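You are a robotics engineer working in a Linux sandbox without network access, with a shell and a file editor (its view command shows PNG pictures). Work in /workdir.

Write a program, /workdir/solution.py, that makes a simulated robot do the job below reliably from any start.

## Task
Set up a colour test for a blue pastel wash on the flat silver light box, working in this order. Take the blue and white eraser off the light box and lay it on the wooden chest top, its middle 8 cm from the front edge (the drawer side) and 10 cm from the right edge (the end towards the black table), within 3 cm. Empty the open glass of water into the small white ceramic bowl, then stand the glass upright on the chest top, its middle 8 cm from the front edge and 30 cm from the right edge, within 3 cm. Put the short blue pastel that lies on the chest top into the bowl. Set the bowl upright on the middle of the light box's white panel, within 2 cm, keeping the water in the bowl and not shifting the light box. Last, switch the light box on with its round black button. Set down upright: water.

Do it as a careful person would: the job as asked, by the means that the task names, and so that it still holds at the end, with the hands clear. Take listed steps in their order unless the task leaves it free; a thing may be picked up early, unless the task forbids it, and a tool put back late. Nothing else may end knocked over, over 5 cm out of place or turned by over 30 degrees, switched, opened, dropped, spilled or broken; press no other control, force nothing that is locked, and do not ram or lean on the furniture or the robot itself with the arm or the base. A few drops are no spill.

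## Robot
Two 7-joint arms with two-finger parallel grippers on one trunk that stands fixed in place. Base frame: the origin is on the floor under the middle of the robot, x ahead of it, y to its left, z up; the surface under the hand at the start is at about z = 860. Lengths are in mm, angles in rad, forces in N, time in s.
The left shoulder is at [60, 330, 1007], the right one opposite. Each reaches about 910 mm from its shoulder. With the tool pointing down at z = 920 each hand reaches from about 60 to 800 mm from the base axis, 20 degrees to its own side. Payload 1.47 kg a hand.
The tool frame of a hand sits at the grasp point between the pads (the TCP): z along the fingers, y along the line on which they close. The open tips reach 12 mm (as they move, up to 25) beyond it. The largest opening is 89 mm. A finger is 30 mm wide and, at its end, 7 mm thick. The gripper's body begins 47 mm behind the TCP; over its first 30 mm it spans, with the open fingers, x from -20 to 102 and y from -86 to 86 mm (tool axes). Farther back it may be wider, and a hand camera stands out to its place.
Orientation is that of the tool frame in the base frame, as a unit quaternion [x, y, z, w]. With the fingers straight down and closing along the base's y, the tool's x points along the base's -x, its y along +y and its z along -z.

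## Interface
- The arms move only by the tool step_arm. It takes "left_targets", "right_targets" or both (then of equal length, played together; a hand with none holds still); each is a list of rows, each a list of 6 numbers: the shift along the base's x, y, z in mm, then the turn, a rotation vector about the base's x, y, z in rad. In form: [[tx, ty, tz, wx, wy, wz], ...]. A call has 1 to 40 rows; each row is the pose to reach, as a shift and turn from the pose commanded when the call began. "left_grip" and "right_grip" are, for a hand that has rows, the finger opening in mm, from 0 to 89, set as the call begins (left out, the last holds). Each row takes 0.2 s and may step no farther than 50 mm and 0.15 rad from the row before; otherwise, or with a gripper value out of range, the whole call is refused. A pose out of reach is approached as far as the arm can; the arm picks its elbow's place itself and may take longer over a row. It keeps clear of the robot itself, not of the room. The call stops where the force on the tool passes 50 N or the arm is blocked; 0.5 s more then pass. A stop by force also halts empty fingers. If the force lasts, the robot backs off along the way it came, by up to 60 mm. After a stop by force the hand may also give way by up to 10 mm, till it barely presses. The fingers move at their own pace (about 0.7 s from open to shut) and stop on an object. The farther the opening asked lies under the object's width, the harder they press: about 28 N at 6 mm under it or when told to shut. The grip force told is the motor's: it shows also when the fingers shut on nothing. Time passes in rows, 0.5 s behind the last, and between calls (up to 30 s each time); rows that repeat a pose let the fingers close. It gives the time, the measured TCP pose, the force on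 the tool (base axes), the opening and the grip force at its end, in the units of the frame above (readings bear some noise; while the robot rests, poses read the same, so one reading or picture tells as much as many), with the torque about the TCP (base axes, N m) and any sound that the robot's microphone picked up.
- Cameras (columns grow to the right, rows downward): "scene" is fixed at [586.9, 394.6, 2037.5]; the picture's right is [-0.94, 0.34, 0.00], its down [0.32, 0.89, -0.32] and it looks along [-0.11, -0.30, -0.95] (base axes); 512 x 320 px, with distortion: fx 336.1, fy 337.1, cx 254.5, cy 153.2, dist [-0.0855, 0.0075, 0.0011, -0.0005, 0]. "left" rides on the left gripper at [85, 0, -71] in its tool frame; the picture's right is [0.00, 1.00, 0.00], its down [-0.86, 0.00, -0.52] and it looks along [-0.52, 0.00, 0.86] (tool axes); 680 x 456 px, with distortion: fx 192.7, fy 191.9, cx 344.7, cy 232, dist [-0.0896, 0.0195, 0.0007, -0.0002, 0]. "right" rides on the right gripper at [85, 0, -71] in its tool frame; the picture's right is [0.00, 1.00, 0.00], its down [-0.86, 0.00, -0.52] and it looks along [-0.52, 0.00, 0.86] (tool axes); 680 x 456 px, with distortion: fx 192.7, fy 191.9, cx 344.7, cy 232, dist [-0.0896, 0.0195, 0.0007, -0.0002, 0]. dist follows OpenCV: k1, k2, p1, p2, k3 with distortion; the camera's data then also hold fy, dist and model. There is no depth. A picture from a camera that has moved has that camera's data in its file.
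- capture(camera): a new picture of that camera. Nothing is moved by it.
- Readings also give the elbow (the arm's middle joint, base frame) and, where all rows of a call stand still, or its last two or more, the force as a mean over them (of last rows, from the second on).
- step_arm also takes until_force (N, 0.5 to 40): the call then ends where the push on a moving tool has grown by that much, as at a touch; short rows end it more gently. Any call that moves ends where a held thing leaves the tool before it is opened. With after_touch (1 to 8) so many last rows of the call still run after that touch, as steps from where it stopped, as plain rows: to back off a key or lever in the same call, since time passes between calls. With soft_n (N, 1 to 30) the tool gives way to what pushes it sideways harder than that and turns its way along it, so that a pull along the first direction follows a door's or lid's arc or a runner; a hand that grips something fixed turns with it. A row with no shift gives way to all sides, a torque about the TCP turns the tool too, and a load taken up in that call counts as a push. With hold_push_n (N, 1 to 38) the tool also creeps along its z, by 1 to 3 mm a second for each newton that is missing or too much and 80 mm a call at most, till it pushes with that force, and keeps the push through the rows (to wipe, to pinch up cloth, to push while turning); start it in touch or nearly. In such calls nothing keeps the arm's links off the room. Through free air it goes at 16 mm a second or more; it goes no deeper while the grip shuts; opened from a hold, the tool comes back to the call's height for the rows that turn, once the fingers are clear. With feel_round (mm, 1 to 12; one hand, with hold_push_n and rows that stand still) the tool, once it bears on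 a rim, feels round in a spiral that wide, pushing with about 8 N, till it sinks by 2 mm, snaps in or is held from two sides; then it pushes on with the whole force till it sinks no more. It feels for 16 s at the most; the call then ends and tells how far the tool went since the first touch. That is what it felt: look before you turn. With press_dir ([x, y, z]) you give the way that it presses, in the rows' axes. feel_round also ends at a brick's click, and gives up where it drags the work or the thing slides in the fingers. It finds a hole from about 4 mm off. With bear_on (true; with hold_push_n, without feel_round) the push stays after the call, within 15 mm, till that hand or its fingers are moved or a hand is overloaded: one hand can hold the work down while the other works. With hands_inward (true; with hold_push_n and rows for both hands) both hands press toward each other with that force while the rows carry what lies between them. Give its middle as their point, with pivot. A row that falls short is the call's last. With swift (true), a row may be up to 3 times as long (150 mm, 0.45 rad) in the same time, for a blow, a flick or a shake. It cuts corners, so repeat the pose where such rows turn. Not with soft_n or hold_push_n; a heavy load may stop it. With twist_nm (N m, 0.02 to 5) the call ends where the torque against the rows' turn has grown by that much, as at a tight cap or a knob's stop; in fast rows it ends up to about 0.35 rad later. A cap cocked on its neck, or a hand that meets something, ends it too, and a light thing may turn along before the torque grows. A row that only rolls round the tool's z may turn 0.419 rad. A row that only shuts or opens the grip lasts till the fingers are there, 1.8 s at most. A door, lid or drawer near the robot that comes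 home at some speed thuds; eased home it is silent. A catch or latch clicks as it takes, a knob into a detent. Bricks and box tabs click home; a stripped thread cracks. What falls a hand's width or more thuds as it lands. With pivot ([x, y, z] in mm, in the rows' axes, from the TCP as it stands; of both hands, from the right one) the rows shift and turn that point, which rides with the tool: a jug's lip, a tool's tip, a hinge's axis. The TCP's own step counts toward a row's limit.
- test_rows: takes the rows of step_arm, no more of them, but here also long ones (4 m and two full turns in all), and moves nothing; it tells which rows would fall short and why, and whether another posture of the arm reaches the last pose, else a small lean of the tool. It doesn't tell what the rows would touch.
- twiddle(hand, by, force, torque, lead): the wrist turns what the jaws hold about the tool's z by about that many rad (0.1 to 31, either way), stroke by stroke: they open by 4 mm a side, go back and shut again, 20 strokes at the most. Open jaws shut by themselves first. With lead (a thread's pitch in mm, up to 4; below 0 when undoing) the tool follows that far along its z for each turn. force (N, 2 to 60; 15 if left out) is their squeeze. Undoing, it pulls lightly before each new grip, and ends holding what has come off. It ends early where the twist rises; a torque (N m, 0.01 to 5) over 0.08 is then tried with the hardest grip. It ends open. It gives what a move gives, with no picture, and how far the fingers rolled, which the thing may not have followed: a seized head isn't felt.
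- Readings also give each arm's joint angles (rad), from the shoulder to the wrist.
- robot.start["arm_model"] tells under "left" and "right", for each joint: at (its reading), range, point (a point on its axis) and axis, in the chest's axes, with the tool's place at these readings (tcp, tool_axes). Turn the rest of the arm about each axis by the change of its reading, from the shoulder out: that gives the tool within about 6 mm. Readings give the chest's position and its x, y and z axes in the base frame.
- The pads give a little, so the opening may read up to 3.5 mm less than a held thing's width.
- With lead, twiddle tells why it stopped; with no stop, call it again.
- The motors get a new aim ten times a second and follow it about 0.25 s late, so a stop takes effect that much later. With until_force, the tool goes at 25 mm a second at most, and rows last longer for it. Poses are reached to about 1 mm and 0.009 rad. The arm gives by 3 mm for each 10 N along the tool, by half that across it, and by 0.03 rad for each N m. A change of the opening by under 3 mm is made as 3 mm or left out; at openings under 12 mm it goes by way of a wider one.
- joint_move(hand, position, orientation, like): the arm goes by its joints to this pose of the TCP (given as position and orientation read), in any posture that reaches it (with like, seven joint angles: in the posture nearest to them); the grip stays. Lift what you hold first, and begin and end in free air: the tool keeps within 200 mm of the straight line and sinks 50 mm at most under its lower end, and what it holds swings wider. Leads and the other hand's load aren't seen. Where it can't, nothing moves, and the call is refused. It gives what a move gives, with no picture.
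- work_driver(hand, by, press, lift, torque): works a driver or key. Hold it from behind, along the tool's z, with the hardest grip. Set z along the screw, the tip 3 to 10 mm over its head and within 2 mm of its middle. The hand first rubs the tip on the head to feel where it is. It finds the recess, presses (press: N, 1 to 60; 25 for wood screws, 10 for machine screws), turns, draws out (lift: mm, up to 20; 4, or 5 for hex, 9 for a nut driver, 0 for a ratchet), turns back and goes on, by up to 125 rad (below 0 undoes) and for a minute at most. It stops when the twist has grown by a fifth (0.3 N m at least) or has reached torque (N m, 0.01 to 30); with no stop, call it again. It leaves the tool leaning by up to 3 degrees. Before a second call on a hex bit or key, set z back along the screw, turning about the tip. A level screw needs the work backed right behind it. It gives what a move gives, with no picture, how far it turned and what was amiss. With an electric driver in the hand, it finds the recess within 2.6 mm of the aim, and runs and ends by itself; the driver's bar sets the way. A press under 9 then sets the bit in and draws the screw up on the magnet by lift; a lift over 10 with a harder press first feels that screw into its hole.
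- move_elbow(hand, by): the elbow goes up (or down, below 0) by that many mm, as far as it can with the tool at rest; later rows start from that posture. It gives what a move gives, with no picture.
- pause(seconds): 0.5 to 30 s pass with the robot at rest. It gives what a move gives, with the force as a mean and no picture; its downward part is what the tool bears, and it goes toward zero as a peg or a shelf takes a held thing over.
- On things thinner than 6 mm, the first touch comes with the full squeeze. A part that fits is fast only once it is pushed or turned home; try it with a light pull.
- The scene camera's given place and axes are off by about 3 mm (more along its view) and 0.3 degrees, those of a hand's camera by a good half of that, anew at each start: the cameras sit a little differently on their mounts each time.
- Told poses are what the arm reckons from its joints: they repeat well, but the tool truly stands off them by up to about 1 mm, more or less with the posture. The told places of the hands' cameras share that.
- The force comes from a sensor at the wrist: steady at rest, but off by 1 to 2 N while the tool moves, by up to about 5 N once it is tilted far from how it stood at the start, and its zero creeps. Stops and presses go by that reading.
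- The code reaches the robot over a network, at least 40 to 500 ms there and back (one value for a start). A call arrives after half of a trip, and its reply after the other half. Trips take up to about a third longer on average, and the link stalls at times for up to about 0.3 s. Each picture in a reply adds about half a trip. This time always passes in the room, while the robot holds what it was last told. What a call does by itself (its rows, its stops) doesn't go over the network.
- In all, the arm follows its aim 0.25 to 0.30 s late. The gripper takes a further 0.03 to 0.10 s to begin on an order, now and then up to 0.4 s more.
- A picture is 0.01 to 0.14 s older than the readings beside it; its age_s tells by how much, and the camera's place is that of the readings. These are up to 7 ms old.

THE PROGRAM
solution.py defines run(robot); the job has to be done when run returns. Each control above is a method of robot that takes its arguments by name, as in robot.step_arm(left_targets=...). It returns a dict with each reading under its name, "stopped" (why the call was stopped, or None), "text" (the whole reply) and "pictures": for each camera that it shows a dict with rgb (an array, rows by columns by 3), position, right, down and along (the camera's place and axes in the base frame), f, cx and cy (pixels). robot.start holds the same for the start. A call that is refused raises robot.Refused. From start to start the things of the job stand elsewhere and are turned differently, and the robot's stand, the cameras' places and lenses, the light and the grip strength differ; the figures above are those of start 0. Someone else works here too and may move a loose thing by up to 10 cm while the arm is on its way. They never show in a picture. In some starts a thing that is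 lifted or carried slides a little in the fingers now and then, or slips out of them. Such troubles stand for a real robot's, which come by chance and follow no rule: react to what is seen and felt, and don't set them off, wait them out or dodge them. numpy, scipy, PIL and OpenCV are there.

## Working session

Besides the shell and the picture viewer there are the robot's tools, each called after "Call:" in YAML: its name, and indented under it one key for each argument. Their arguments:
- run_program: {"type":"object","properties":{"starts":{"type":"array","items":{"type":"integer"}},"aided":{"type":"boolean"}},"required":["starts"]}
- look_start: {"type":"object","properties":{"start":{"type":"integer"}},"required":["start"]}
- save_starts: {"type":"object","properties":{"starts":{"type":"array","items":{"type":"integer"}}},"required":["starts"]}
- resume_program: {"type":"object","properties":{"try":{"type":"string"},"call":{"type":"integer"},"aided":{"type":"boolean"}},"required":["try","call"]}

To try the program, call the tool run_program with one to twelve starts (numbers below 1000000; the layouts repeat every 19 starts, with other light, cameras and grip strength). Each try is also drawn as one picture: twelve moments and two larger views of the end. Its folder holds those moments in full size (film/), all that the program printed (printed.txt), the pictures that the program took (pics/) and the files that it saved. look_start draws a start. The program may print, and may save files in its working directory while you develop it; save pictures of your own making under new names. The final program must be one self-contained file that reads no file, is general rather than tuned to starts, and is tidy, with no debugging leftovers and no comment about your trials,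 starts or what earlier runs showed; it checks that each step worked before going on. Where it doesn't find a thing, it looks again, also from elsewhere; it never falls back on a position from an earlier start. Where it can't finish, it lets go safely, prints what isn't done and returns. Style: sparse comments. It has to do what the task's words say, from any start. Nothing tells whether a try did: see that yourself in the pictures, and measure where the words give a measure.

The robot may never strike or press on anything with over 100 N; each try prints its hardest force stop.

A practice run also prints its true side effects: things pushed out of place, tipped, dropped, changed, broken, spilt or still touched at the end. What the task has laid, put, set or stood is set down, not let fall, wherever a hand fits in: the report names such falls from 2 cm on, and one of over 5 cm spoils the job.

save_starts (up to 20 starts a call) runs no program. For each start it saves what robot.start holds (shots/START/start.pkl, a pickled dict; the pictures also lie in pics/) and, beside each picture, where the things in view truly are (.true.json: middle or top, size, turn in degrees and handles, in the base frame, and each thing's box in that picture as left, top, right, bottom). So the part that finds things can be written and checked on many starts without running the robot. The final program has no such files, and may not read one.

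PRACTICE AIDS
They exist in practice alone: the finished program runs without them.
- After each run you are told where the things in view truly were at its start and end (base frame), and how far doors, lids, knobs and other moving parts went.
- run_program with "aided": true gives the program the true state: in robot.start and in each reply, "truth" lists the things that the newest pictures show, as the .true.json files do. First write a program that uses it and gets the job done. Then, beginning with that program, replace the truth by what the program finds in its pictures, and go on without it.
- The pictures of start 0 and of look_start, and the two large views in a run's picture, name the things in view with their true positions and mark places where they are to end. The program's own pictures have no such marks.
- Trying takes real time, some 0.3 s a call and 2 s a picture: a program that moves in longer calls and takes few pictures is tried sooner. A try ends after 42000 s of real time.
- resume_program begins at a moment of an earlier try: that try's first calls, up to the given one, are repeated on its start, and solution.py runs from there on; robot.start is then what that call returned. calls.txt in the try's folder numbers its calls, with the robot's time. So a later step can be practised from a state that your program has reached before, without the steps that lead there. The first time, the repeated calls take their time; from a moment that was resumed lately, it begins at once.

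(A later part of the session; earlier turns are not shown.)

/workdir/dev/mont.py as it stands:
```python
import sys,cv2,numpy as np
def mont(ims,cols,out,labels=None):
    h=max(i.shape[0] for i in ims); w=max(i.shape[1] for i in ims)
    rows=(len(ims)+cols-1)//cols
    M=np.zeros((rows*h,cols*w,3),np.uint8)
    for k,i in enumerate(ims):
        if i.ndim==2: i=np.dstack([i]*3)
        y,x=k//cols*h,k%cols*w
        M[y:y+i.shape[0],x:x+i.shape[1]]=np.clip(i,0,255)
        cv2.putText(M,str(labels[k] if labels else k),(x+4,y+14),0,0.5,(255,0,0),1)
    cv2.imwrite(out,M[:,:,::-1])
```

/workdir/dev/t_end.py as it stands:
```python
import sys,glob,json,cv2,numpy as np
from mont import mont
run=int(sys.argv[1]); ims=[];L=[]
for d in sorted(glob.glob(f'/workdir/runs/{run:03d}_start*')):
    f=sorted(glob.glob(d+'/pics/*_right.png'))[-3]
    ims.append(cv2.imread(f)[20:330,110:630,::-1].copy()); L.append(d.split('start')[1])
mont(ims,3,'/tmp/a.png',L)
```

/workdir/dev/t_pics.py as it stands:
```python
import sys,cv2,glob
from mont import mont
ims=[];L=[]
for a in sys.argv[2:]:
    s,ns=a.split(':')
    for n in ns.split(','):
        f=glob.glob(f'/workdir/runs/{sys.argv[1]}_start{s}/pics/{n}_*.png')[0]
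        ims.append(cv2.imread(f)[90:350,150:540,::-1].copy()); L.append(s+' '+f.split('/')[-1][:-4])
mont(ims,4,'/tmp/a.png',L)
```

Call:
run_program:
  starts: [1923,1924,1926,1927,1928,1929,1930,1931,1932,1933,1934,1935]

```text
start 1923: the program ran to its end; ended at 356 s after 183 calls; force stops 0; side effects: none; picture: runs/016_start1923/film.png
truly, at the start (base frame, mm): eraser middle [419.0, 240.0, 888.0], turned -90.0 degrees; chest top top [484.0, 60.0, 860.0], turned -90.0 degrees; water jar middle [562.0, -30.0, 910.0], turned -91.0 degrees; small bowl middle [455.0, -246.0, 883.0], turned 13.0 degrees; cobalt pastel middle [249.0, -179.0, 866.0], turned 114.0 degrees; light box top top [439.0, 240.0, 882.0], turned -90.0 degrees; light box power button middle [290.0, 75.0, 882.0], slid to -0.0 (shut 0.0, open 2.0); light box middle [430.0, 240.0, 871.0], turned -90.0 degrees; plant sprayer trigger middle [589.0, -251.0, 1040.0], turned to -0.0 degrees (shut 0.0, open 20.0); jar lid middle [600.0, -140.0, 984.0], turned -90.0 degrees; plant sprayer middle [600.0, -280.0, 972.0], turned -70.0 degrees
truly, at the end (base frame, mm): eraser middle [306.0, -268.0, 866.0], turned -90.0 degrees; chest top top [484.0, 60.0, 860.0], turned -90.0 degrees; water jar middle [304.0, -65.0, 910.0], turned -108.0 degrees; small bowl middle [442.0, 243.0, 905.0], turned 67.0 degrees; light box top top [439.0, 240.0, 882.0], turned -90.0 degrees; light box middle [430.0, 240.0, 871.0], turned -90.0 degrees; plant sprayer trigger middle [589.0, -251.0, 1040.0], turned to -0.0 degrees (shut 0.0, open 20.0); desk fan vanes middle [520.0, -682.0, 1065.0], turned to 0.0 degrees (shut 0.0, open 180.0)
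truly, parts that move: light box power button slides from 0 (shut) to 2 (open) mm: -0 at the start, -0 to 1.5 on the way, -0 at the end; plant sprayer trigger turns from 0 (shut) to 20 (open) degrees: -0 at the start, -0 to -0 on the way, -0 at the end; desk fan vanes turns from 0 (shut) to 180 (open) degrees: 0 at the start, 0 to 0 on the way, 0 at the end; top chest drawer slides from 0 (shut) to 413 (open) mm: 0 at the start, 0 to 0 on the way, 0 at the end
The colour test is set up.

start 1924: the program ran to its end; ended at 342 s after 186 calls; force stops 0; side effects: none; picture: runs/016_start1924/film.png
truly, at the start (base frame, mm): eraser middle [419.0, 290.0, 888.0], turned -90.0 degrees; chest top top [484.0, 110.0, 860.0], turned -90.0 degrees; water jar middle [565.0, -2.0, 910.0], turned 93.0 degrees; small bowl middle [425.0, -183.0, 883.0], turned 73.0 degrees; cobalt pastel middle [499.0, -13.0, 866.0], turned 105.0 degrees; light box top top [439.0, 290.0, 882.0], turned -90.0 degrees; light box power button middle [290.0, 125.0, 882.0], slid to -0.0 (shut 0.0, open 2.0); light box middle [430.0, 290.0, 871.0], turned -90.0 degrees; plant sprayer trigger middle [590.0, -201.0, 1040.0], turned to -0.0 degrees (shut 0.0, open 20.0); jar lid middle [600.0, -90.0, 984.0], turned -90.0 degrees; plant sprayer middle [600.0, -230.0, 972.0], turned -70.0 degrees; light box plug middle [748.0, 170.0, 1000.0], turned -90.0 degrees; rice jar middle [600.0, -90.0, 924.0], turned -90.0 degrees
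truly, at the end (base frame, mm): eraser middle [307.0, -222.0, 866.0], turned -107.0 degrees; chest top top [484.0, 110.0, 860.0], turned -90.0 degrees; water jar middle [308.0, -25.0, 910.0], turned 80.0 degrees; small bowl middle [440.0, 292.0, 905.0], turned 72.0 degrees; light box top top [439.0, 290.0, 882.0], turned -90.0 degrees; light box middle [430.0, 290.0, 871.0], turned -90.0 degrees; desk fan vanes middle [520.0, -632.0, 1065.0], turned to 0.0 degrees (shut 0.0, open 180.0); plant sprayer trigger middle [590.0, -201.0, 1040.0], turned to -0.0 degrees (shut 0.0, open 20.0)
truly, parts that move: light box power button slides from 0 (shut) to 2 (open) mm: -0 at the start, -0 to 2 on the way, -0 at the end; plant sprayer trigger turns from 0 (shut) to 20 (open) degrees: -0 at the start, -0 to -0 on the way, -0 at the end; desk fan vanes turns from 0 (shut) to 180 (open) degrees: 0 at the start, 0 to 0 on the way, 0 at the end; top chest drawer slides from 0 (shut) to 413 (open) mm: 0 at the start, 0 to 0 on the way, 0 at the end; second chest drawer slides from 0 (shut) to 413 (open) mm: 0 at the start, 0 to 0 on the way, 0 at the end
The colour test is set up.

start 1926: the program ran to its end; ended at 391 s after 191 calls; force stops 0; side effects: none; picture: runs/016_start1926/film.png
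truly, at the start (base frame, mm): eraser middle [419.0, 240.0, 888.0], turned -90.0 degrees; chest top top [484.0, 60.0, 860.0], turned -90.0 degrees; water jar middle [282.0, -130.0, 910.0], turned 117.0 degrees; small bowl middle [436.0, -193.0, 883.0], turned -111.0 degrees; cobalt pastel middle [383.0, -47.0, 866.0], turned -158.0 degrees; light box top top [439.0, 240.0, 882.0], turned -90.0 degrees; light box power button middle [290.0, 75.0, 882.0], slid to -0.0 (shut 0.0, open 2.0); light box middle [430.0, 240.0, 871.0], turned -90.0 degrees; plant sprayer trigger middle [589.0, -251.0, 1040.0], turned to -0.0 degrees (shut 0.0, open 20.0); jar lid middle [600.0, -140.0, 984.0], turned -90.0 degrees; plant sprayer middle [600.0, -280.0, 972.0], turned -70.0 degrees; rice jar middle [600.0, -140.0, 924.0], turned -90.0 degrees
truly, at the end (base frame, mm): eraser middle [306.0, -268.0, 866.0], turned -91.0 degrees; chest top top [484.0, 60.0, 860.0], turned -90.0 degrees; water jar middle [294.0, -73.0, 910.0], turned 131.0 degrees; small bowl middle [442.0, 239.0, 905.0], turned -108.0 degrees; light box top top [439.0, 240.0, 882.0], turned -90.0 degrees; light box power button middle [290.0, 75.0, 882.0], slid to -0.0 (shut 0.0, open 2.0); light box middle [430.0, 240.0, 871.0], turned -90.0 degrees; plant sprayer trigger middle [589.0, -251.0, 1040.0], turned to -0.0 degrees (shut 0.0, open 20.0); desk fan vanes middle [520.0, -682.0, 1065.0], turned to 0.0 degrees (shut 0.0, open 180.0)
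truly, parts that move: light box power button slides from 0 (shut) to 2 (open) mm: -0 at the start, -0 to 2 on the way, -0 at the end; plant sprayer trigger turns from 0 (shut) to 20 (open) degrees: -0 at the start, -0 to -0 on the way, -0 at the end; desk fan vanes turns from 0 (shut) to 180 (open) degrees: 0 at the start, 0 to 0 on the way, 0 at the end; top chest drawer slides from 0 (shut) to 413 (open) mm: 0 at the start, 0 to 0 on the way, 0 at the end
The colour test is set up.

start 1927: the program ran to its end; ended at 377 s after 183 calls; force stops 0; side effects: none; picture: runs/016_start1927/film.png
truly, at the start (base frame, mm): eraser middle [469.0, 240.0, 888.0], turned -90.0 degrees; chest top top [534.0, 60.0, 860.0], turned -90.0 degrees; water jar middle [561.0, -50.0, 910.0], turned -93.0 degrees; small bowl middle [493.0, -212.0, 883.0], turned -157.0 degrees; cobalt pastel middle [645.0, -34.0, 866.0], turned -97.0 degrees; light box top top [489.0, 240.0, 882.0], turned -90.0 degrees; light box power button middle [340.0, 75.0, 882.0], slid to -0.0 (shut 0.0, open 2.0); light box middle [480.0, 240.0, 871.0], turned -90.0 degrees; plant sprayer trigger middle [639.0, -251.0, 1040.0], turned to -0.0 degrees (shut 0.0, open 20.0); jar lid middle [650.0, -140.0, 984.0], turned -90.0 degrees; plant sprayer middle [650.0, -280.0, 972.0], turned -70.0 degrees
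truly, at the end (base frame, mm): eraser middle [353.0, -273.0, 866.0], turned -88.0 degrees; chest top top [534.0, 60.0, 860.0], turned -90.0 degrees; water jar middle [354.0, -66.0, 910.0], turned -145.0 degrees; small bowl middle [491.0, 240.0, 905.0], turned -154.0 degrees; light box top top [489.0, 240.0, 882.0], turned -90.0 degrees; light box middle [480.0, 240.0, 871.0], turned -90.0 degrees
truly, parts that move: light box power button slides from 0 (shut) to 2 (open) mm: -0 at the start, -0 to 1.5 on the way, -0 at the end; plant sprayer trigger turns from 0 (shut) to 20 (open) degrees: -0 at the start, -0 to -0 on the way, -0 at the end; top chest drawer slides from 0 (shut) to 413 (open) mm: 0 at the start, 0 to 0 on the way, 0 at the end; second chest drawer slides from 0 (shut) to 413 (open) mm: 0 at the start, 0 to 0 on the way, 0 at the end
The colour test is set up.

start 1928: the program ran to its end; ended at 413 s after 191 calls; force stops 0; side effects: none; picture: runs/016_start1928/film.png
truly, at the start (base frame, mm): eraser middle [519.0, 290.0, 888.0], turned -90.0 degrees; chest top top [584.0, 110.0, 860.0], turned -90.0 degrees; water jar middle [449.0, -36.0, 910.0], turned -174.0 degrees; small bowl middle [519.0, -209.0, 883.0], turned 86.0 degrees; cobalt pastel middle [368.0, -97.0, 866.0], turned -138.0 degrees; light box top top [539.0, 290.0, 882.0], turned -90.0 degrees; light box power button middle [390.0, 125.0, 882.0], slid to -0.0 (shut 0.0, open 2.0); light box middle [530.0, 290.0, 871.0], turned -90.0 degrees; plant sprayer trigger middle [690.0, -201.0, 1040.0], turned to -0.0 degrees (shut 0.0, open 20.0); jar lid middle [700.0, -90.0, 984.0], turned -90.0 degrees
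truly, at the end (base frame, mm): eraser middle [407.0, -220.0, 866.0], turned -141.0 degrees; chest top top [584.0, 110.0, 860.0], turned -90.0 degrees; water jar middle [413.0, -5.0, 910.0], turned 153.0 degrees; small bowl middle [540.0, 289.0, 905.0], turned 87.0 degrees; light box top top [539.0, 290.0, 882.0], turned -90.0 degrees; light box middle [530.0, 290.0, 871.0], turned -90.0 degrees
truly, parts that move: light box power button slides from 0 (shut) to 2 (open) mm: -0 at the start, -0 to 2 on the way, -0 at the end; plant sprayer trigger turns from 0 (shut) to 20 (open) degrees: -0 at the start, -0 to -0 on the way, -0 at the end; top chest drawer slides from 0 (shut) to 413 (open) mm: 0 at the start, 0 to 0 on the way, 0 at the end; second chest drawer slides from 0 (shut) to 413 (open) mm: 0 at the start, 0 to 0 on the way, 0 at the end; third chest drawer slides from 0 (shut) to 413 (open) mm: 0 at the start, 0 to 0 on the way, 0 at the end; desk fan vanes turns from 0 (shut) to 180 (open) degrees: 0 at the start, 0 to 0 on the way, 0 at the end; desk fan speed dial turns from 0 (shut) to 120 (open) degrees: 0 at the start, 0 to 0 on the way, 0 at the end
The colour test is set up.

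start 1929: the program ran to its end; ended at 361 s after 188 calls; force stops 0; side effects: none; picture: runs/016_start1929/film.png
truly, at the start (base frame, mm): eraser middle [469.0, 290.0, 888.0], turned -90.0 degrees; chest top top [534.0, 110.0, 860.0], turned -90.0 degrees; water jar middle [520.0, 0.0, 910.0], turned -90.0 degrees; small bowl middle [504.0, -143.0, 883.0], turned 121.0 degrees; cobalt pastel middle [410.0, 50.0, 866.0], turned 145.0 degrees; light box top top [489.0, 290.0, 882.0], turned -90.0 degrees; light box power button middle [340.0, 125.0, 882.0], slid to -0.0 (shut 0.0, open 2.0); light box middle [480.0, 290.0, 871.0], turned -90.0 degrees; plant sprayer trigger middle [639.0, -201.0, 1040.0], turned to -0.0 degrees (shut 0.0, open 20.0); jar lid middle [650.0, -90.0, 984.0], turned -90.0 degrees; plant sprayer middle [650.0, -230.0, 972.0], turned -70.0 degrees; rice jar middle [650.0, -90.0, 924.0], turned -90.0 degrees
truly, at the end (base frame, mm): eraser middle [355.0, -220.0, 866.0], turned -89.0 degrees; chest top top [534.0, 110.0, 860.0], turned -90.0 degrees; water jar middle [347.0, -29.0, 910.0], turned -137.0 degrees; small bowl middle [494.0, 292.0, 905.0], turned 100.0 degrees; light box top top [489.0, 290.0, 882.0], turned -90.0 degrees; light box middle [480.0, 290.0, 871.0], turned -90.0 degrees; desk fan vanes middle [570.0, -632.0, 1065.0], turned to 0.0 degrees (shut 0.0, open 180.0)
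truly, parts that move: light box power button slides from 0 (shut) to 2 (open) mm: -0 at the start, -0 to 2 on the way, -0 at the end; plant sprayer trigger turns from 0 (shut) to 20 (open) degrees: -0 at the start, -0 to -0 on the way, -0 at the end; desk fan vanes turns from 0 (shut) to 180 (open) degrees: 0 at the start, 0 to 0 on the way, 0 at the end; top chest drawer slides from 0 (shut) to 413 (open) mm: 0 at the start, 0 to 0 on the way, 0 at the end; second chest drawer slides from 0 (shut) to 413 (open) mm: 0 at the start, 0 to 0 on the way, 0 at the end
The colour test is set up.

start 1930: the program ran to its end; ended at 358 s after 185 calls; force stops 0; side effects: none; picture: runs/016_start1930/film.png
truly, at the start (base frame, mm): eraser middle [519.0, 290.0, 888.0], turned -90.0 degrees; chest top top [584.0, 110.0, 860.0], turned -90.0 degrees; water jar middle [601.0, -29.0, 910.0], turned -87.0 degrees; small bowl middle [496.0, -249.0, 883.0], turned -80.0 degrees; cobalt pastel middle [488.0, -159.0, 866.0], turned -9.0 degrees; light box top top [539.0, 290.0, 882.0], turned -90.0 degrees; light box middle [530.0, 290.0, 871.0], turned -90.0 degrees; plant sprayer trigger middle [689.0, -201.0, 1040.0], turned to -0.0 degrees (shut 0.0, open 20.0)
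truly, at the end (base frame, mm): eraser middle [399.0, -208.0, 866.0], turned -56.0 degrees; chest top top [584.0, 110.0, 860.0], turned -90.0 degrees; water jar middle [405.0, -24.0, 910.0], turned -91.0 degrees; small bowl middle [540.0, 288.0, 905.0], turned -66.0 degrees; light box top top [539.0, 290.0, 882.0], turned -90.0 degrees; light box middle [530.0, 290.0, 871.0], turned -90.0 degrees
truly, parts that move: plant sprayer trigger turns from 0 (shut) to 20 (open) degrees: -0 at the start, -0 to -0 on the way, -0 at the end; top chest drawer slides from 0 (shut) to 413 (open) mm: 0 at the start, 0 to 0 on the way, 0 at the end; light box power button slides from 0 (shut) to 2 (open) mm: -0 at the start, -0 to 2 on the way, -0 at the end; second chest drawer slides from 0 (shut) to 413 (open) mm: 0 at the start, 0 to 0 on the way, 0 at the end; third chest drawer slides from 0 (shut) to 413 (open) mm: 0 at the start, 0 to 0 on the way, 0 at the end; desk fan vanes turns from 0 (shut) to 180 (open) degrees: 0 at the start, 0 to 0 on the way, 0 at the end; desk fan speed dial turns from 0 (shut) to 120 (open) degrees: 0 at the start, 0 to 0 on the way, 0 at the end
The colour test is set up.

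start 1931: the program ran to its end; ended at 454 s after 216 calls; force stops 0; side effects: none; picture: runs/016_start1931/film.png
truly, at the start (base frame, mm): eraser middle [519.0, 290.0, 888.0], turned -90.0 degrees; chest top top [584.0, 110.0, 860.0], turned -90.0 degrees; water jar middle [653.0, 14.0, 910.0], turned 179.0 degrees; small bowl middle [542.0, -197.0, 883.0], turned 36.0 degrees; cobalt pastel middle [389.0, -148.0, 866.0], turned -126.0 degrees; light box top top [539.0, 290.0, 882.0], turned -90.0 degrees; light box power button middle [390.0, 125.0, 882.0], slid to -0.0 (shut 0.0, open 2.0); light box middle [530.0, 290.0, 871.0], turned -90.0 degrees; plant sprayer trigger middle [690.0, -201.0, 1040.0], turned to -0.0 degrees (shut 0.0, open 20.0); jar lid middle [700.0, -90.0, 984.0], turned -90.0 degrees; plant sprayer middle [700.0, -230.0, 972.0], turned -70.0 degrees
truly, at the end (base frame, mm): eraser middle [406.0, -222.0, 866.0], turned -69.0 degrees; chest top top [584.0, 110.0, 860.0], turned -90.0 degrees; water jar middle [405.0, -22.0, 910.0], turned 144.0 degrees; small bowl middle [537.0, 290.0, 905.0], turned 38.0 degrees; light box top top [539.0, 290.0, 882.0], turned -90.0 degrees; light box middle [530.0, 290.0, 871.0], turned -90.0 degrees
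truly, parts that move: light box power button slides from 0 (shut) to 2 (open) mm: -0 at the start, -0 to 1 on the way, -0 at the end; plant sprayer trigger turns from 0 (shut) to 20 (open) degrees: -0 at the start, -0 to -0 on the way, -0 at the end; top chest drawer slides from 0 (shut) to 413 (open) mm: 0 at the start, 0 to 0 on the way, 0 at the end; second chest drawer slides from 0 (shut) to 413 (open) mm: 0 at the start, 0 to 0 on the way, 0 at the end; third chest drawer slides from 0 (shut) to 413 (open) mm: 0 at the start, 0 to 0 on the way, 0 at the end
Trying to lay the eraser on the chest top: the eraser slipped out of the fingers.
The colour test is set up.

start 1932: the program ran to its end; ended at 373 s after 188 calls; force stops 0; side effects: none; picture: runs/016_start1932/film.png
truly, at the start (base frame, mm): eraser middle [469.0, 240.0, 888.0], turned -90.0 degrees; chest top top [534.0, 60.0, 860.0], turned -90.0 degrees; water jar middle [556.0, -170.0, 910.0], turned -177.0 degrees; small bowl middle [430.0, -180.0, 883.0], turned -90.0 degrees; cobalt pastel middle [615.0, -21.0, 866.0], turned 29.0 degrees; light box top top [489.0, 240.0, 882.0], turned -90.0 degrees; light box power button middle [340.0, 75.0, 882.0], slid to -0.0 (shut 0.0, open 2.0); light box middle [480.0, 240.0, 871.0], turned -90.0 degrees; plant sprayer trigger middle [639.0, -251.0, 1040.0], turned to -0.0 degrees (shut 0.0, open 20.0); jar lid middle [650.0, -140.0, 984.0], turned -90.0 degrees; top chest drawer middle [467.0, 60.0, 756.0], slid to 0.0 (shut 0.0, open 413.0); plant sprayer middle [650.0, -280.0, 972.0], turned -70.0 degrees
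truly, at the end (base frame, mm): eraser middle [355.0, -266.0, 866.0], turned -108.0 degrees; chest top top [534.0, 60.0, 860.0], turned -90.0 degrees; water jar middle [354.0, -71.0, 910.0], turned 139.0 degrees; small bowl middle [491.0, 245.0, 905.0], turned -83.0 degrees; light box top top [489.0, 240.0, 882.0], turned -90.0 degrees; light box middle [480.0, 240.0, 871.0], turned -90.0 degrees
truly, parts that move: light box power button slides from 0 (shut) to 2 (open) mm: -0 at the start, -0 to 1.2 on the way, -0 at the end; plant sprayer trigger turns from 0 (shut) to 20 (open) degrees: -0 at the start, -0 to -0 on the way, -0 at the end; top chest drawer slides from 0 (shut) to 413 (open) mm: 0 at the start, 0 to 0 on the way, 0 at the end; second chest drawer slides from 0 (shut) to 413 (open) mm: 0 at the start, 0 to 0 on the way, 0 at the end
The colour test is set up.

start 1933: the program ran to its end; ended at 367 s after 182 calls; force stops 0; side effects: none; picture: runs/016_start1933/film.png
truly, at the start (base frame, mm): eraser middle [469.0, 290.0, 888.0], turned -90.0 degrees; chest top top [534.0, 110.0, 860.0], turned -90.0 degrees; water jar middle [520.0, 0.0, 910.0], turned -90.0 degrees; small bowl middle [486.0, -133.0, 883.0], turned 151.0 degrees; cobalt pastel middle [398.0, 56.0, 866.0], turned 176.0 degrees; light box top top [489.0, 290.0, 882.0], turned -90.0 degrees; light box power button middle [340.0, 125.0, 882.0], slid to -0.0 (shut 0.0, open 2.0); light box middle [480.0, 290.0, 871.0], turned -90.0 degrees; plant sprayer trigger middle [639.0, -201.0, 1040.0], turned to -0.0 degrees (shut 0.0, open 20.0); jar lid middle [650.0, -90.0, 984.0], turned -90.0 degrees
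truly, at the end (base frame, mm): eraser middle [355.0, -220.0, 866.0], turned -89.0 degrees; chest top top [534.0, 110.0, 860.0], turned -90.0 degrees; water jar middle [348.0, -31.0, 910.0], turned -124.0 degrees; small bowl middle [489.0, 290.0, 905.0], turned 151.0 degrees; light box top top [489.0, 290.0, 882.0], turned -90.0 degrees; light box middle [480.0, 290.0, 871.0], turned -90.0 degrees; desk fan vanes middle [570.0, -632.0, 1065.0], turned to 0.0 degrees (shut 0.0, open 180.0)
truly, parts that move: light box power button slides from 0 (shut) to 2 (open) mm: -0 at the start, -0 to 1.2 on the way, -0 at the end; plant sprayer trigger turns from 0 (shut) to 20 (open) degrees: -0 at the start, -0 to -0 on the way, -0 at the end; desk fan vanes turns from 0 (shut) to 180 (open) degrees: 0 at the start, 0 to 0 on the way, 0 at the end; top chest drawer slides from 0 (shut) to 413 (open) mm: 0 at the start, 0 to 0 on the way, 0 at the end; second chest drawer slides from 0 (shut) to 413 (open) mm: 0 at the start, 0 to 0 on the way, 0 at the end
The colour test is set up.

start 1934: the program ran to its end; ended at 326 s after 187 calls; force stops 0; side effects: none; picture: runs/016_start1934/film.png
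truly, at the start (base frame, mm): eraser middle [419.0, 290.0, 888.0], turned -90.0 degrees; chest top top [484.0, 110.0, 860.0], turned -90.0 degrees; water jar middle [655.0, 11.0, 910.0], turned -7.0 degrees; small bowl middle [420.0, -165.0, 883.0], turned -76.0 degrees; cobalt pastel middle [376.0, 37.0, 866.0], turned 162.0 degrees; light box top top [439.0, 290.0, 882.0], turned -90.0 degrees; light box power button middle [290.0, 125.0, 882.0], slid to -0.0 (shut 0.0, open 2.0); light box middle [430.0, 290.0, 871.0], turned -90.0 degrees; plant sprayer trigger middle [589.0, -201.0, 1040.0], turned to -0.0 degrees (shut 0.0, open 20.0); jar lid middle [600.0, -90.0, 984.0], turned -90.0 degrees
truly, at the end (base frame, mm): eraser middle [306.0, -222.0, 866.0], turned -90.0 degrees; chest top top [484.0, 110.0, 860.0], turned -90.0 degrees; water jar middle [295.0, -25.0, 910.0], turned -44.0 degrees; small bowl middle [440.0, 290.0, 905.0], turned -75.0 degrees; light box top top [439.0, 290.0, 882.0], turned -90.0 degrees; light box middle [430.0, 290.0, 871.0], turned -90.0 degrees; desk fan vanes middle [520.0, -632.0, 1065.0], turned to 0.0 degrees (shut 0.0, open 180.0); plant sprayer trigger middle [589.0, -201.0, 1040.0], turned to -0.0 degrees (shut 0.0, open 20.0)
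truly, parts that move: light box power button slides from 0 (shut) to 2 (open) mm: -0 at the start, -0 to 1 on the way, -0 at the end; plant sprayer trigger turns from 0 (shut) to 20 (open) degrees: -0 at the start, -0 to -0 on the way, -0 at the end; desk fan vanes turns from 0 (shut) to 180 (open) degrees: 0 at the start, 0 to 0 on the way, 0 at the end; top chest drawer slides from 0 (shut) to 413 (open) mm: 0 at the start, 0 to 0 on the way, 0 at the end; second chest drawer slides from 0 (shut) to 413 (open) mm: 0 at the start, 0 to 0 on the way, 0 at the end
The colour test is set up.

start 1935: the program ran to its end; ended at 398 s after 214 calls; force stops 0; side effects: none; picture: runs/016_start1935/film.png
truly, at the start (base frame, mm): eraser middle [519.0, 290.0, 888.0], turned -90.0 degrees; chest top top [584.0, 110.0, 860.0], turned -90.0 degrees; water jar middle [570.0, 0.0, 910.0], turned -90.0 degrees; small bowl middle [480.0, -130.0, 883.0], turned -90.0 degrees; cobalt pastel middle [635.0, -69.0, 866.0], turned -30.0 degrees; light box top top [539.0, 290.0, 882.0], turned -90.0 degrees; light box power button middle [390.0, 125.0, 882.0], slid to -0.0 (shut 0.0, open 2.0); light box middle [530.0, 290.0, 871.0], turned -90.0 degrees; plant sprayer trigger middle [690.0, -201.0, 1040.0], turned to -0.0 degrees (shut 0.0, open 20.0); jar lid middle [700.0, -90.0, 984.0], turned -90.0 degrees
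truly, at the end (base frame, mm): eraser middle [405.0, -217.0, 866.0], turned -89.0 degrees; chest top top [584.0, 110.0, 860.0], turned -90.0 degrees; water jar middle [406.0, -18.0, 910.0], turned -106.0 degrees; small bowl middle [539.0, 292.0, 905.0], turned -71.0 degrees; light box top top [539.0, 290.0, 882.0], turned -90.0 degrees; light box middle [530.0, 290.0, 871.0], turned -90.0 degrees
truly, parts that move: light box power button slides from 0 (shut) to 2 (open) mm: -0 at the start, -0 to 2 on the way, -0 at the end; plant sprayer trigger turns from 0 (shut) to 20 (open) degrees: -0 at the start, -0 to -0 on the way, -0 at the end; top chest drawer slides from 0 (shut) to 413 (open) mm: 0 at the start, 0 to 0 on the way, 0 at the end; second chest drawer slides from 0 (shut) to 413 (open) mm: 0 at the start, 0 to 0 on the way, 0 at the end; third chest drawer slides from 0 (shut) to 413 (open) mm: 0 at the start, 0 to 0 on the way, 0 at the end
Trying to lay the eraser on the chest top: the eraser slipped out of the fingers.
The colour test is set up.
```

```bash
cd /workdir; cp solution.py dev/solution_run016.py; python - <<'E'
import numpy as np
R={1923:((484,60),(306,-268),(304,-65),(442,243),(439,240)),
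1924:((484,110),(307,-222),(308,-25),(440,292),(439,290)),
1926:((484,60),(306,-268),(294,-73),(442,239),(439,240)),
1927:((534,60),(353,-273),(354,-66),(491,240),(489,240)),
1928:((584,110),(407,-220),(413,-5),(540,289),(539,290)),
1929:((534,110),(355,-220),(347,-29),(494,292),(489,290)),
1930:((584,110),(399,-208),(405,-24),(540,288),(539,290)),
1931:((584,110),(406,-222),(405,-22),(537,290),(539,290)),
1932:((534,60),(355,-266),(354,-71),(491,245),(489,240)),
1933:((534,110),(355,-220),(348,-31),(489,290),(489,290)),
1934:((484,110),(306,-222),(295,-25),(440,290),(439,290)),
1935:((584,110),(405,-217),(406,-18),(539,292),(539,290))}
for s,v in R.items():
    c,e,g,b,p=np.array(v,float); k=c-(260,430)
    print(s,[round(float(np.linalg.norm(d)),1) for d in (e-k-(80,100),g-k-(80,300),b-p)])
E
grep -h -A6 '"chest top"' shots/0/pics/*scene*.true.json | tr -d ' \n' | cut -c1-400; echo
for s in 1931 1935; do ls runs/016_start$s/pics | grep png | head -26 | tr '\n' ' '; echo; sed -n 22,48p runs/016_start$s/calls.txt | tr '\n' ';'; echo; done
cd dev; python t_end.py 16
```

```text
1923 [2.8, 5.0, 4.2]
1924 [3.6, 6.4, 2.2]
1926 [2.8, 10.4, 3.2]
1927 [3.2, 4.0, 2.0]
1928 [3.0, 17.5, 1.4]
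1929 [1.0, 11.4, 5.4]
1930 [13.0, 4.1, 2.2]
1931 [2.8, 2.2, 2.0]
1932 [4.1, 1.0, 5.4]
1933 [1.0, 12.5, 0.0]
1934 [2.8, 10.3, 1.0]
1935 [3.2, 2.8, 2.0]
{"time_s":0.0,"things":[{"name":"eraser","centre":[469.0,290.0,888.0],"size":[62.0,22.0,12.0],"yaw":-90.0,"tilt":0,"foot_top_z":[882.0,894.0],"box":[271,215,283,235]},{"name":"chesttop","top":[534.0,110.0,860.0],"size":[848.0,508.0],"yaw":-90.0},{"name":"waterjar","centre":[520.0,0.0,910.0],"size":[74.0,74.0,100.0],"yaw":-90.0,"tilt":0,"foot_top_z":[860.0,960.0],"box":[224,137,245,165]},{"name":"s

000_left.png 000_right.png 000_scene.png 013_right.png 014_left.png 017_right.png 019_right.png 022_right.png 030_left.png 032_right.png 034_left.png 037_right.png 050_right.png 051_left.png 054_right.png 056_right.png 059_right.png 067_left.png 069_right.png 071_left.png 074_right.png 080_right.png 091_right.png 092_left.png 094_right.png 097_right.png 
22 42.6 s test_rows;23 47.5 s step_arm;24 47.8 s capture;25 48.3 s capture;26 51.2 s step_arm;27 51.5 s capture;28 54.6 s step_arm;29 54.9 s capture;30 57.5 s step_arm;31 58.1 s test_rows;32 60.1 s step_arm;33 64.0 s step_arm;34 65.9 s pause;35 67.9 s step_arm;36 68.3 s test_rows;37 73.2 s step_arm;38 74.6 s joint_move;39 74.9 s capture;40 75.4 s capture;41 80.0 s step_arm;42 80.3 s capture;43 83.2 s step_arm;44 83.5 s capture;45 86.6 s step_arm;46 87.0 s capture;47 91.9 s test_rows;48 94.8 s step_arm;
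000_left.png 000_right.png 000_scene.png 013_right.png 014_left.png 017_right.png 019_right.png 022_right.png 030_left.png 031_right.png 034_left.png 037_right.png 048_right.png 049_left.png 051_right.png 054_right.png 056_right.png 064_left.png 065_right.png 068_left.png 071_right.png 077_right.png 088_right.png 089_left.png 091_right.png 094_right.png 
22 38.5 s test_rows;23 43.1 s step_arm;24 43.3 s capture;25 43.5 s capture;26 46.1 s step_arm;27 46.2 s capture;28 49.2 s step_arm;29 49.3 s capture;30 51.5 s step_arm;31 51.8 s test_rows;32 53.7 s step_arm;33 55.4 s step_arm;34 57.1 s pause;35 59.0 s step_arm;36 59.2 s test_rows;37 63.9 s step_arm;38 64.0 s capture;39 64.3 s capture;40 68.5 s step_arm;41 68.7 s capture;42 71.3 s step_arm;43 71.4 s capture;44 74.0 s step_arm;45 74.2 s capture;46 78.1 s test_rows;47 80.8 s step_arm;48 81.9 s joint_move;
```

View /tmp/a.png

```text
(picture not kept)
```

```bash
cd /workdir; python - <<'E'
import numpy as np
R=np.array([((484,60),(306,-268),(304,-65)),((484,110),(307,-222),(308,-25)),((484,60),(306,-268),(294,-73)),
((534,60),(353,-273),(354,-66)),((584,110),(407,-220),(413,-5)),((534,110),(355,-220),(347,-29)),
((584,110),(399,-208),(405,-24)),((584,110),(406,-222),(405,-22)),((534,60),(355,-266),(354,-71)),
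((534,110),(355,-220),(348,-31)),((484,110),(306,-222),(295,-25)),((584,110),(405,-217),(406,-18))],float)
for h in ((260,430),(254,424)):
    k=R[:,0]-h
    print(h,'eraser max',np.linalg.norm(R[:,1]-k-(80,100),axis=1).max().round(1),'glass max',np.linalg.norm(R[:,2]-k-(80,300),axis=1).max().round(1))
E
cmp solution.py dev/solution_run016.py && echo "solution.py is the version of run 016"
grep -nE 'truth|open\(|pickle|imwrite|imread|np\.save|np\.load' solution.py; grep -n 'print(' solution.py; grep -n '#' solution.py | cut -c1-150
cd dev; python t_pics.py 016 1931:017,034,054,071 1935:017,034,051,068
```

```text
(260, 430) eraser max 13.0 glass max 17.5
(254, 424) eraser max 12.5 glass max 20.8
solution.py is the version of run 016
1208:                print(f"Trying to {todo[0].words}: {trouble}.")
1221:                print(f"Letting go: {trouble}.")
1229:        print(f"Still holding the {job.held.name}: there is no safe place for it.")
1233:    print("Not done: " + "; ".join(step.words for step in undone) + "." if undone else "The colour test is set up.")
19:# Balls that cover a thing: their radius and their heights above its foot.
27:# Rounds of viewpoints, measured from the chest top's front and right edges.
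43:# ---------------------------------------------------------------- geometry
131:# ---------------------------------------------------------------- arms
168:        # The elbow is neither folded nor stretched, and the wrist stays off its straight, singular posture.
305:# ---------------------------------------------------------------- planning
416:# ---------------------------------------------------------------- pictures
565:# ---------------------------------------------------------------- finding things
570:# Edges of the light box's frame and panel, from its middle along its x and its y.
596:    # Near an edge of the top, the box's grey can run into that of the room and seem too large.
642:        # Seen at a slant, a small error in the camera's height shifts the rim; its known size sets that right.
697:            # From above the glass shows many circles; the rim is the one with none outside it.
718:# ---------------------------------------------------------------- grasps and routes
737:                # Leaning fingers take the thing near their lowest corner, which all but touches the ground.
861:# ---------------------------------------------------------------- the job
876:    # ---- moving
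901:    # ---- looking
955:            if name == "pastel" and self.lit:  # the panel's glare washes its colour out
980:    # ---- taking, carrying and setting down
1104:    # ---- the steps
```

View /tmp/a.png

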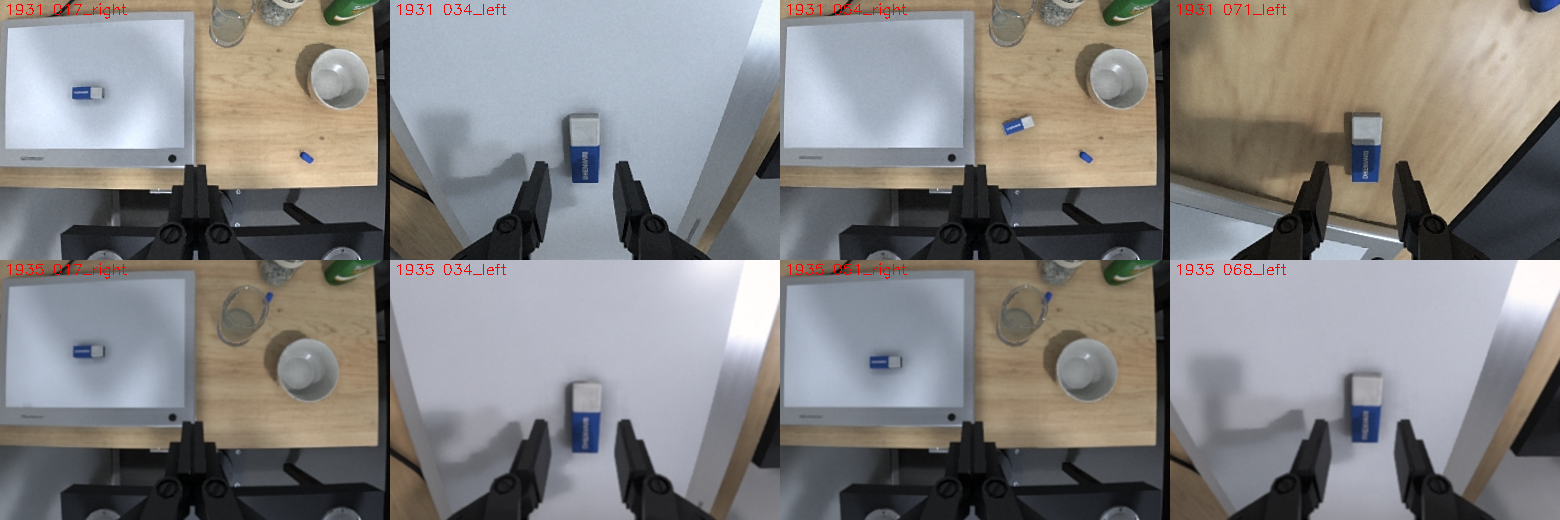

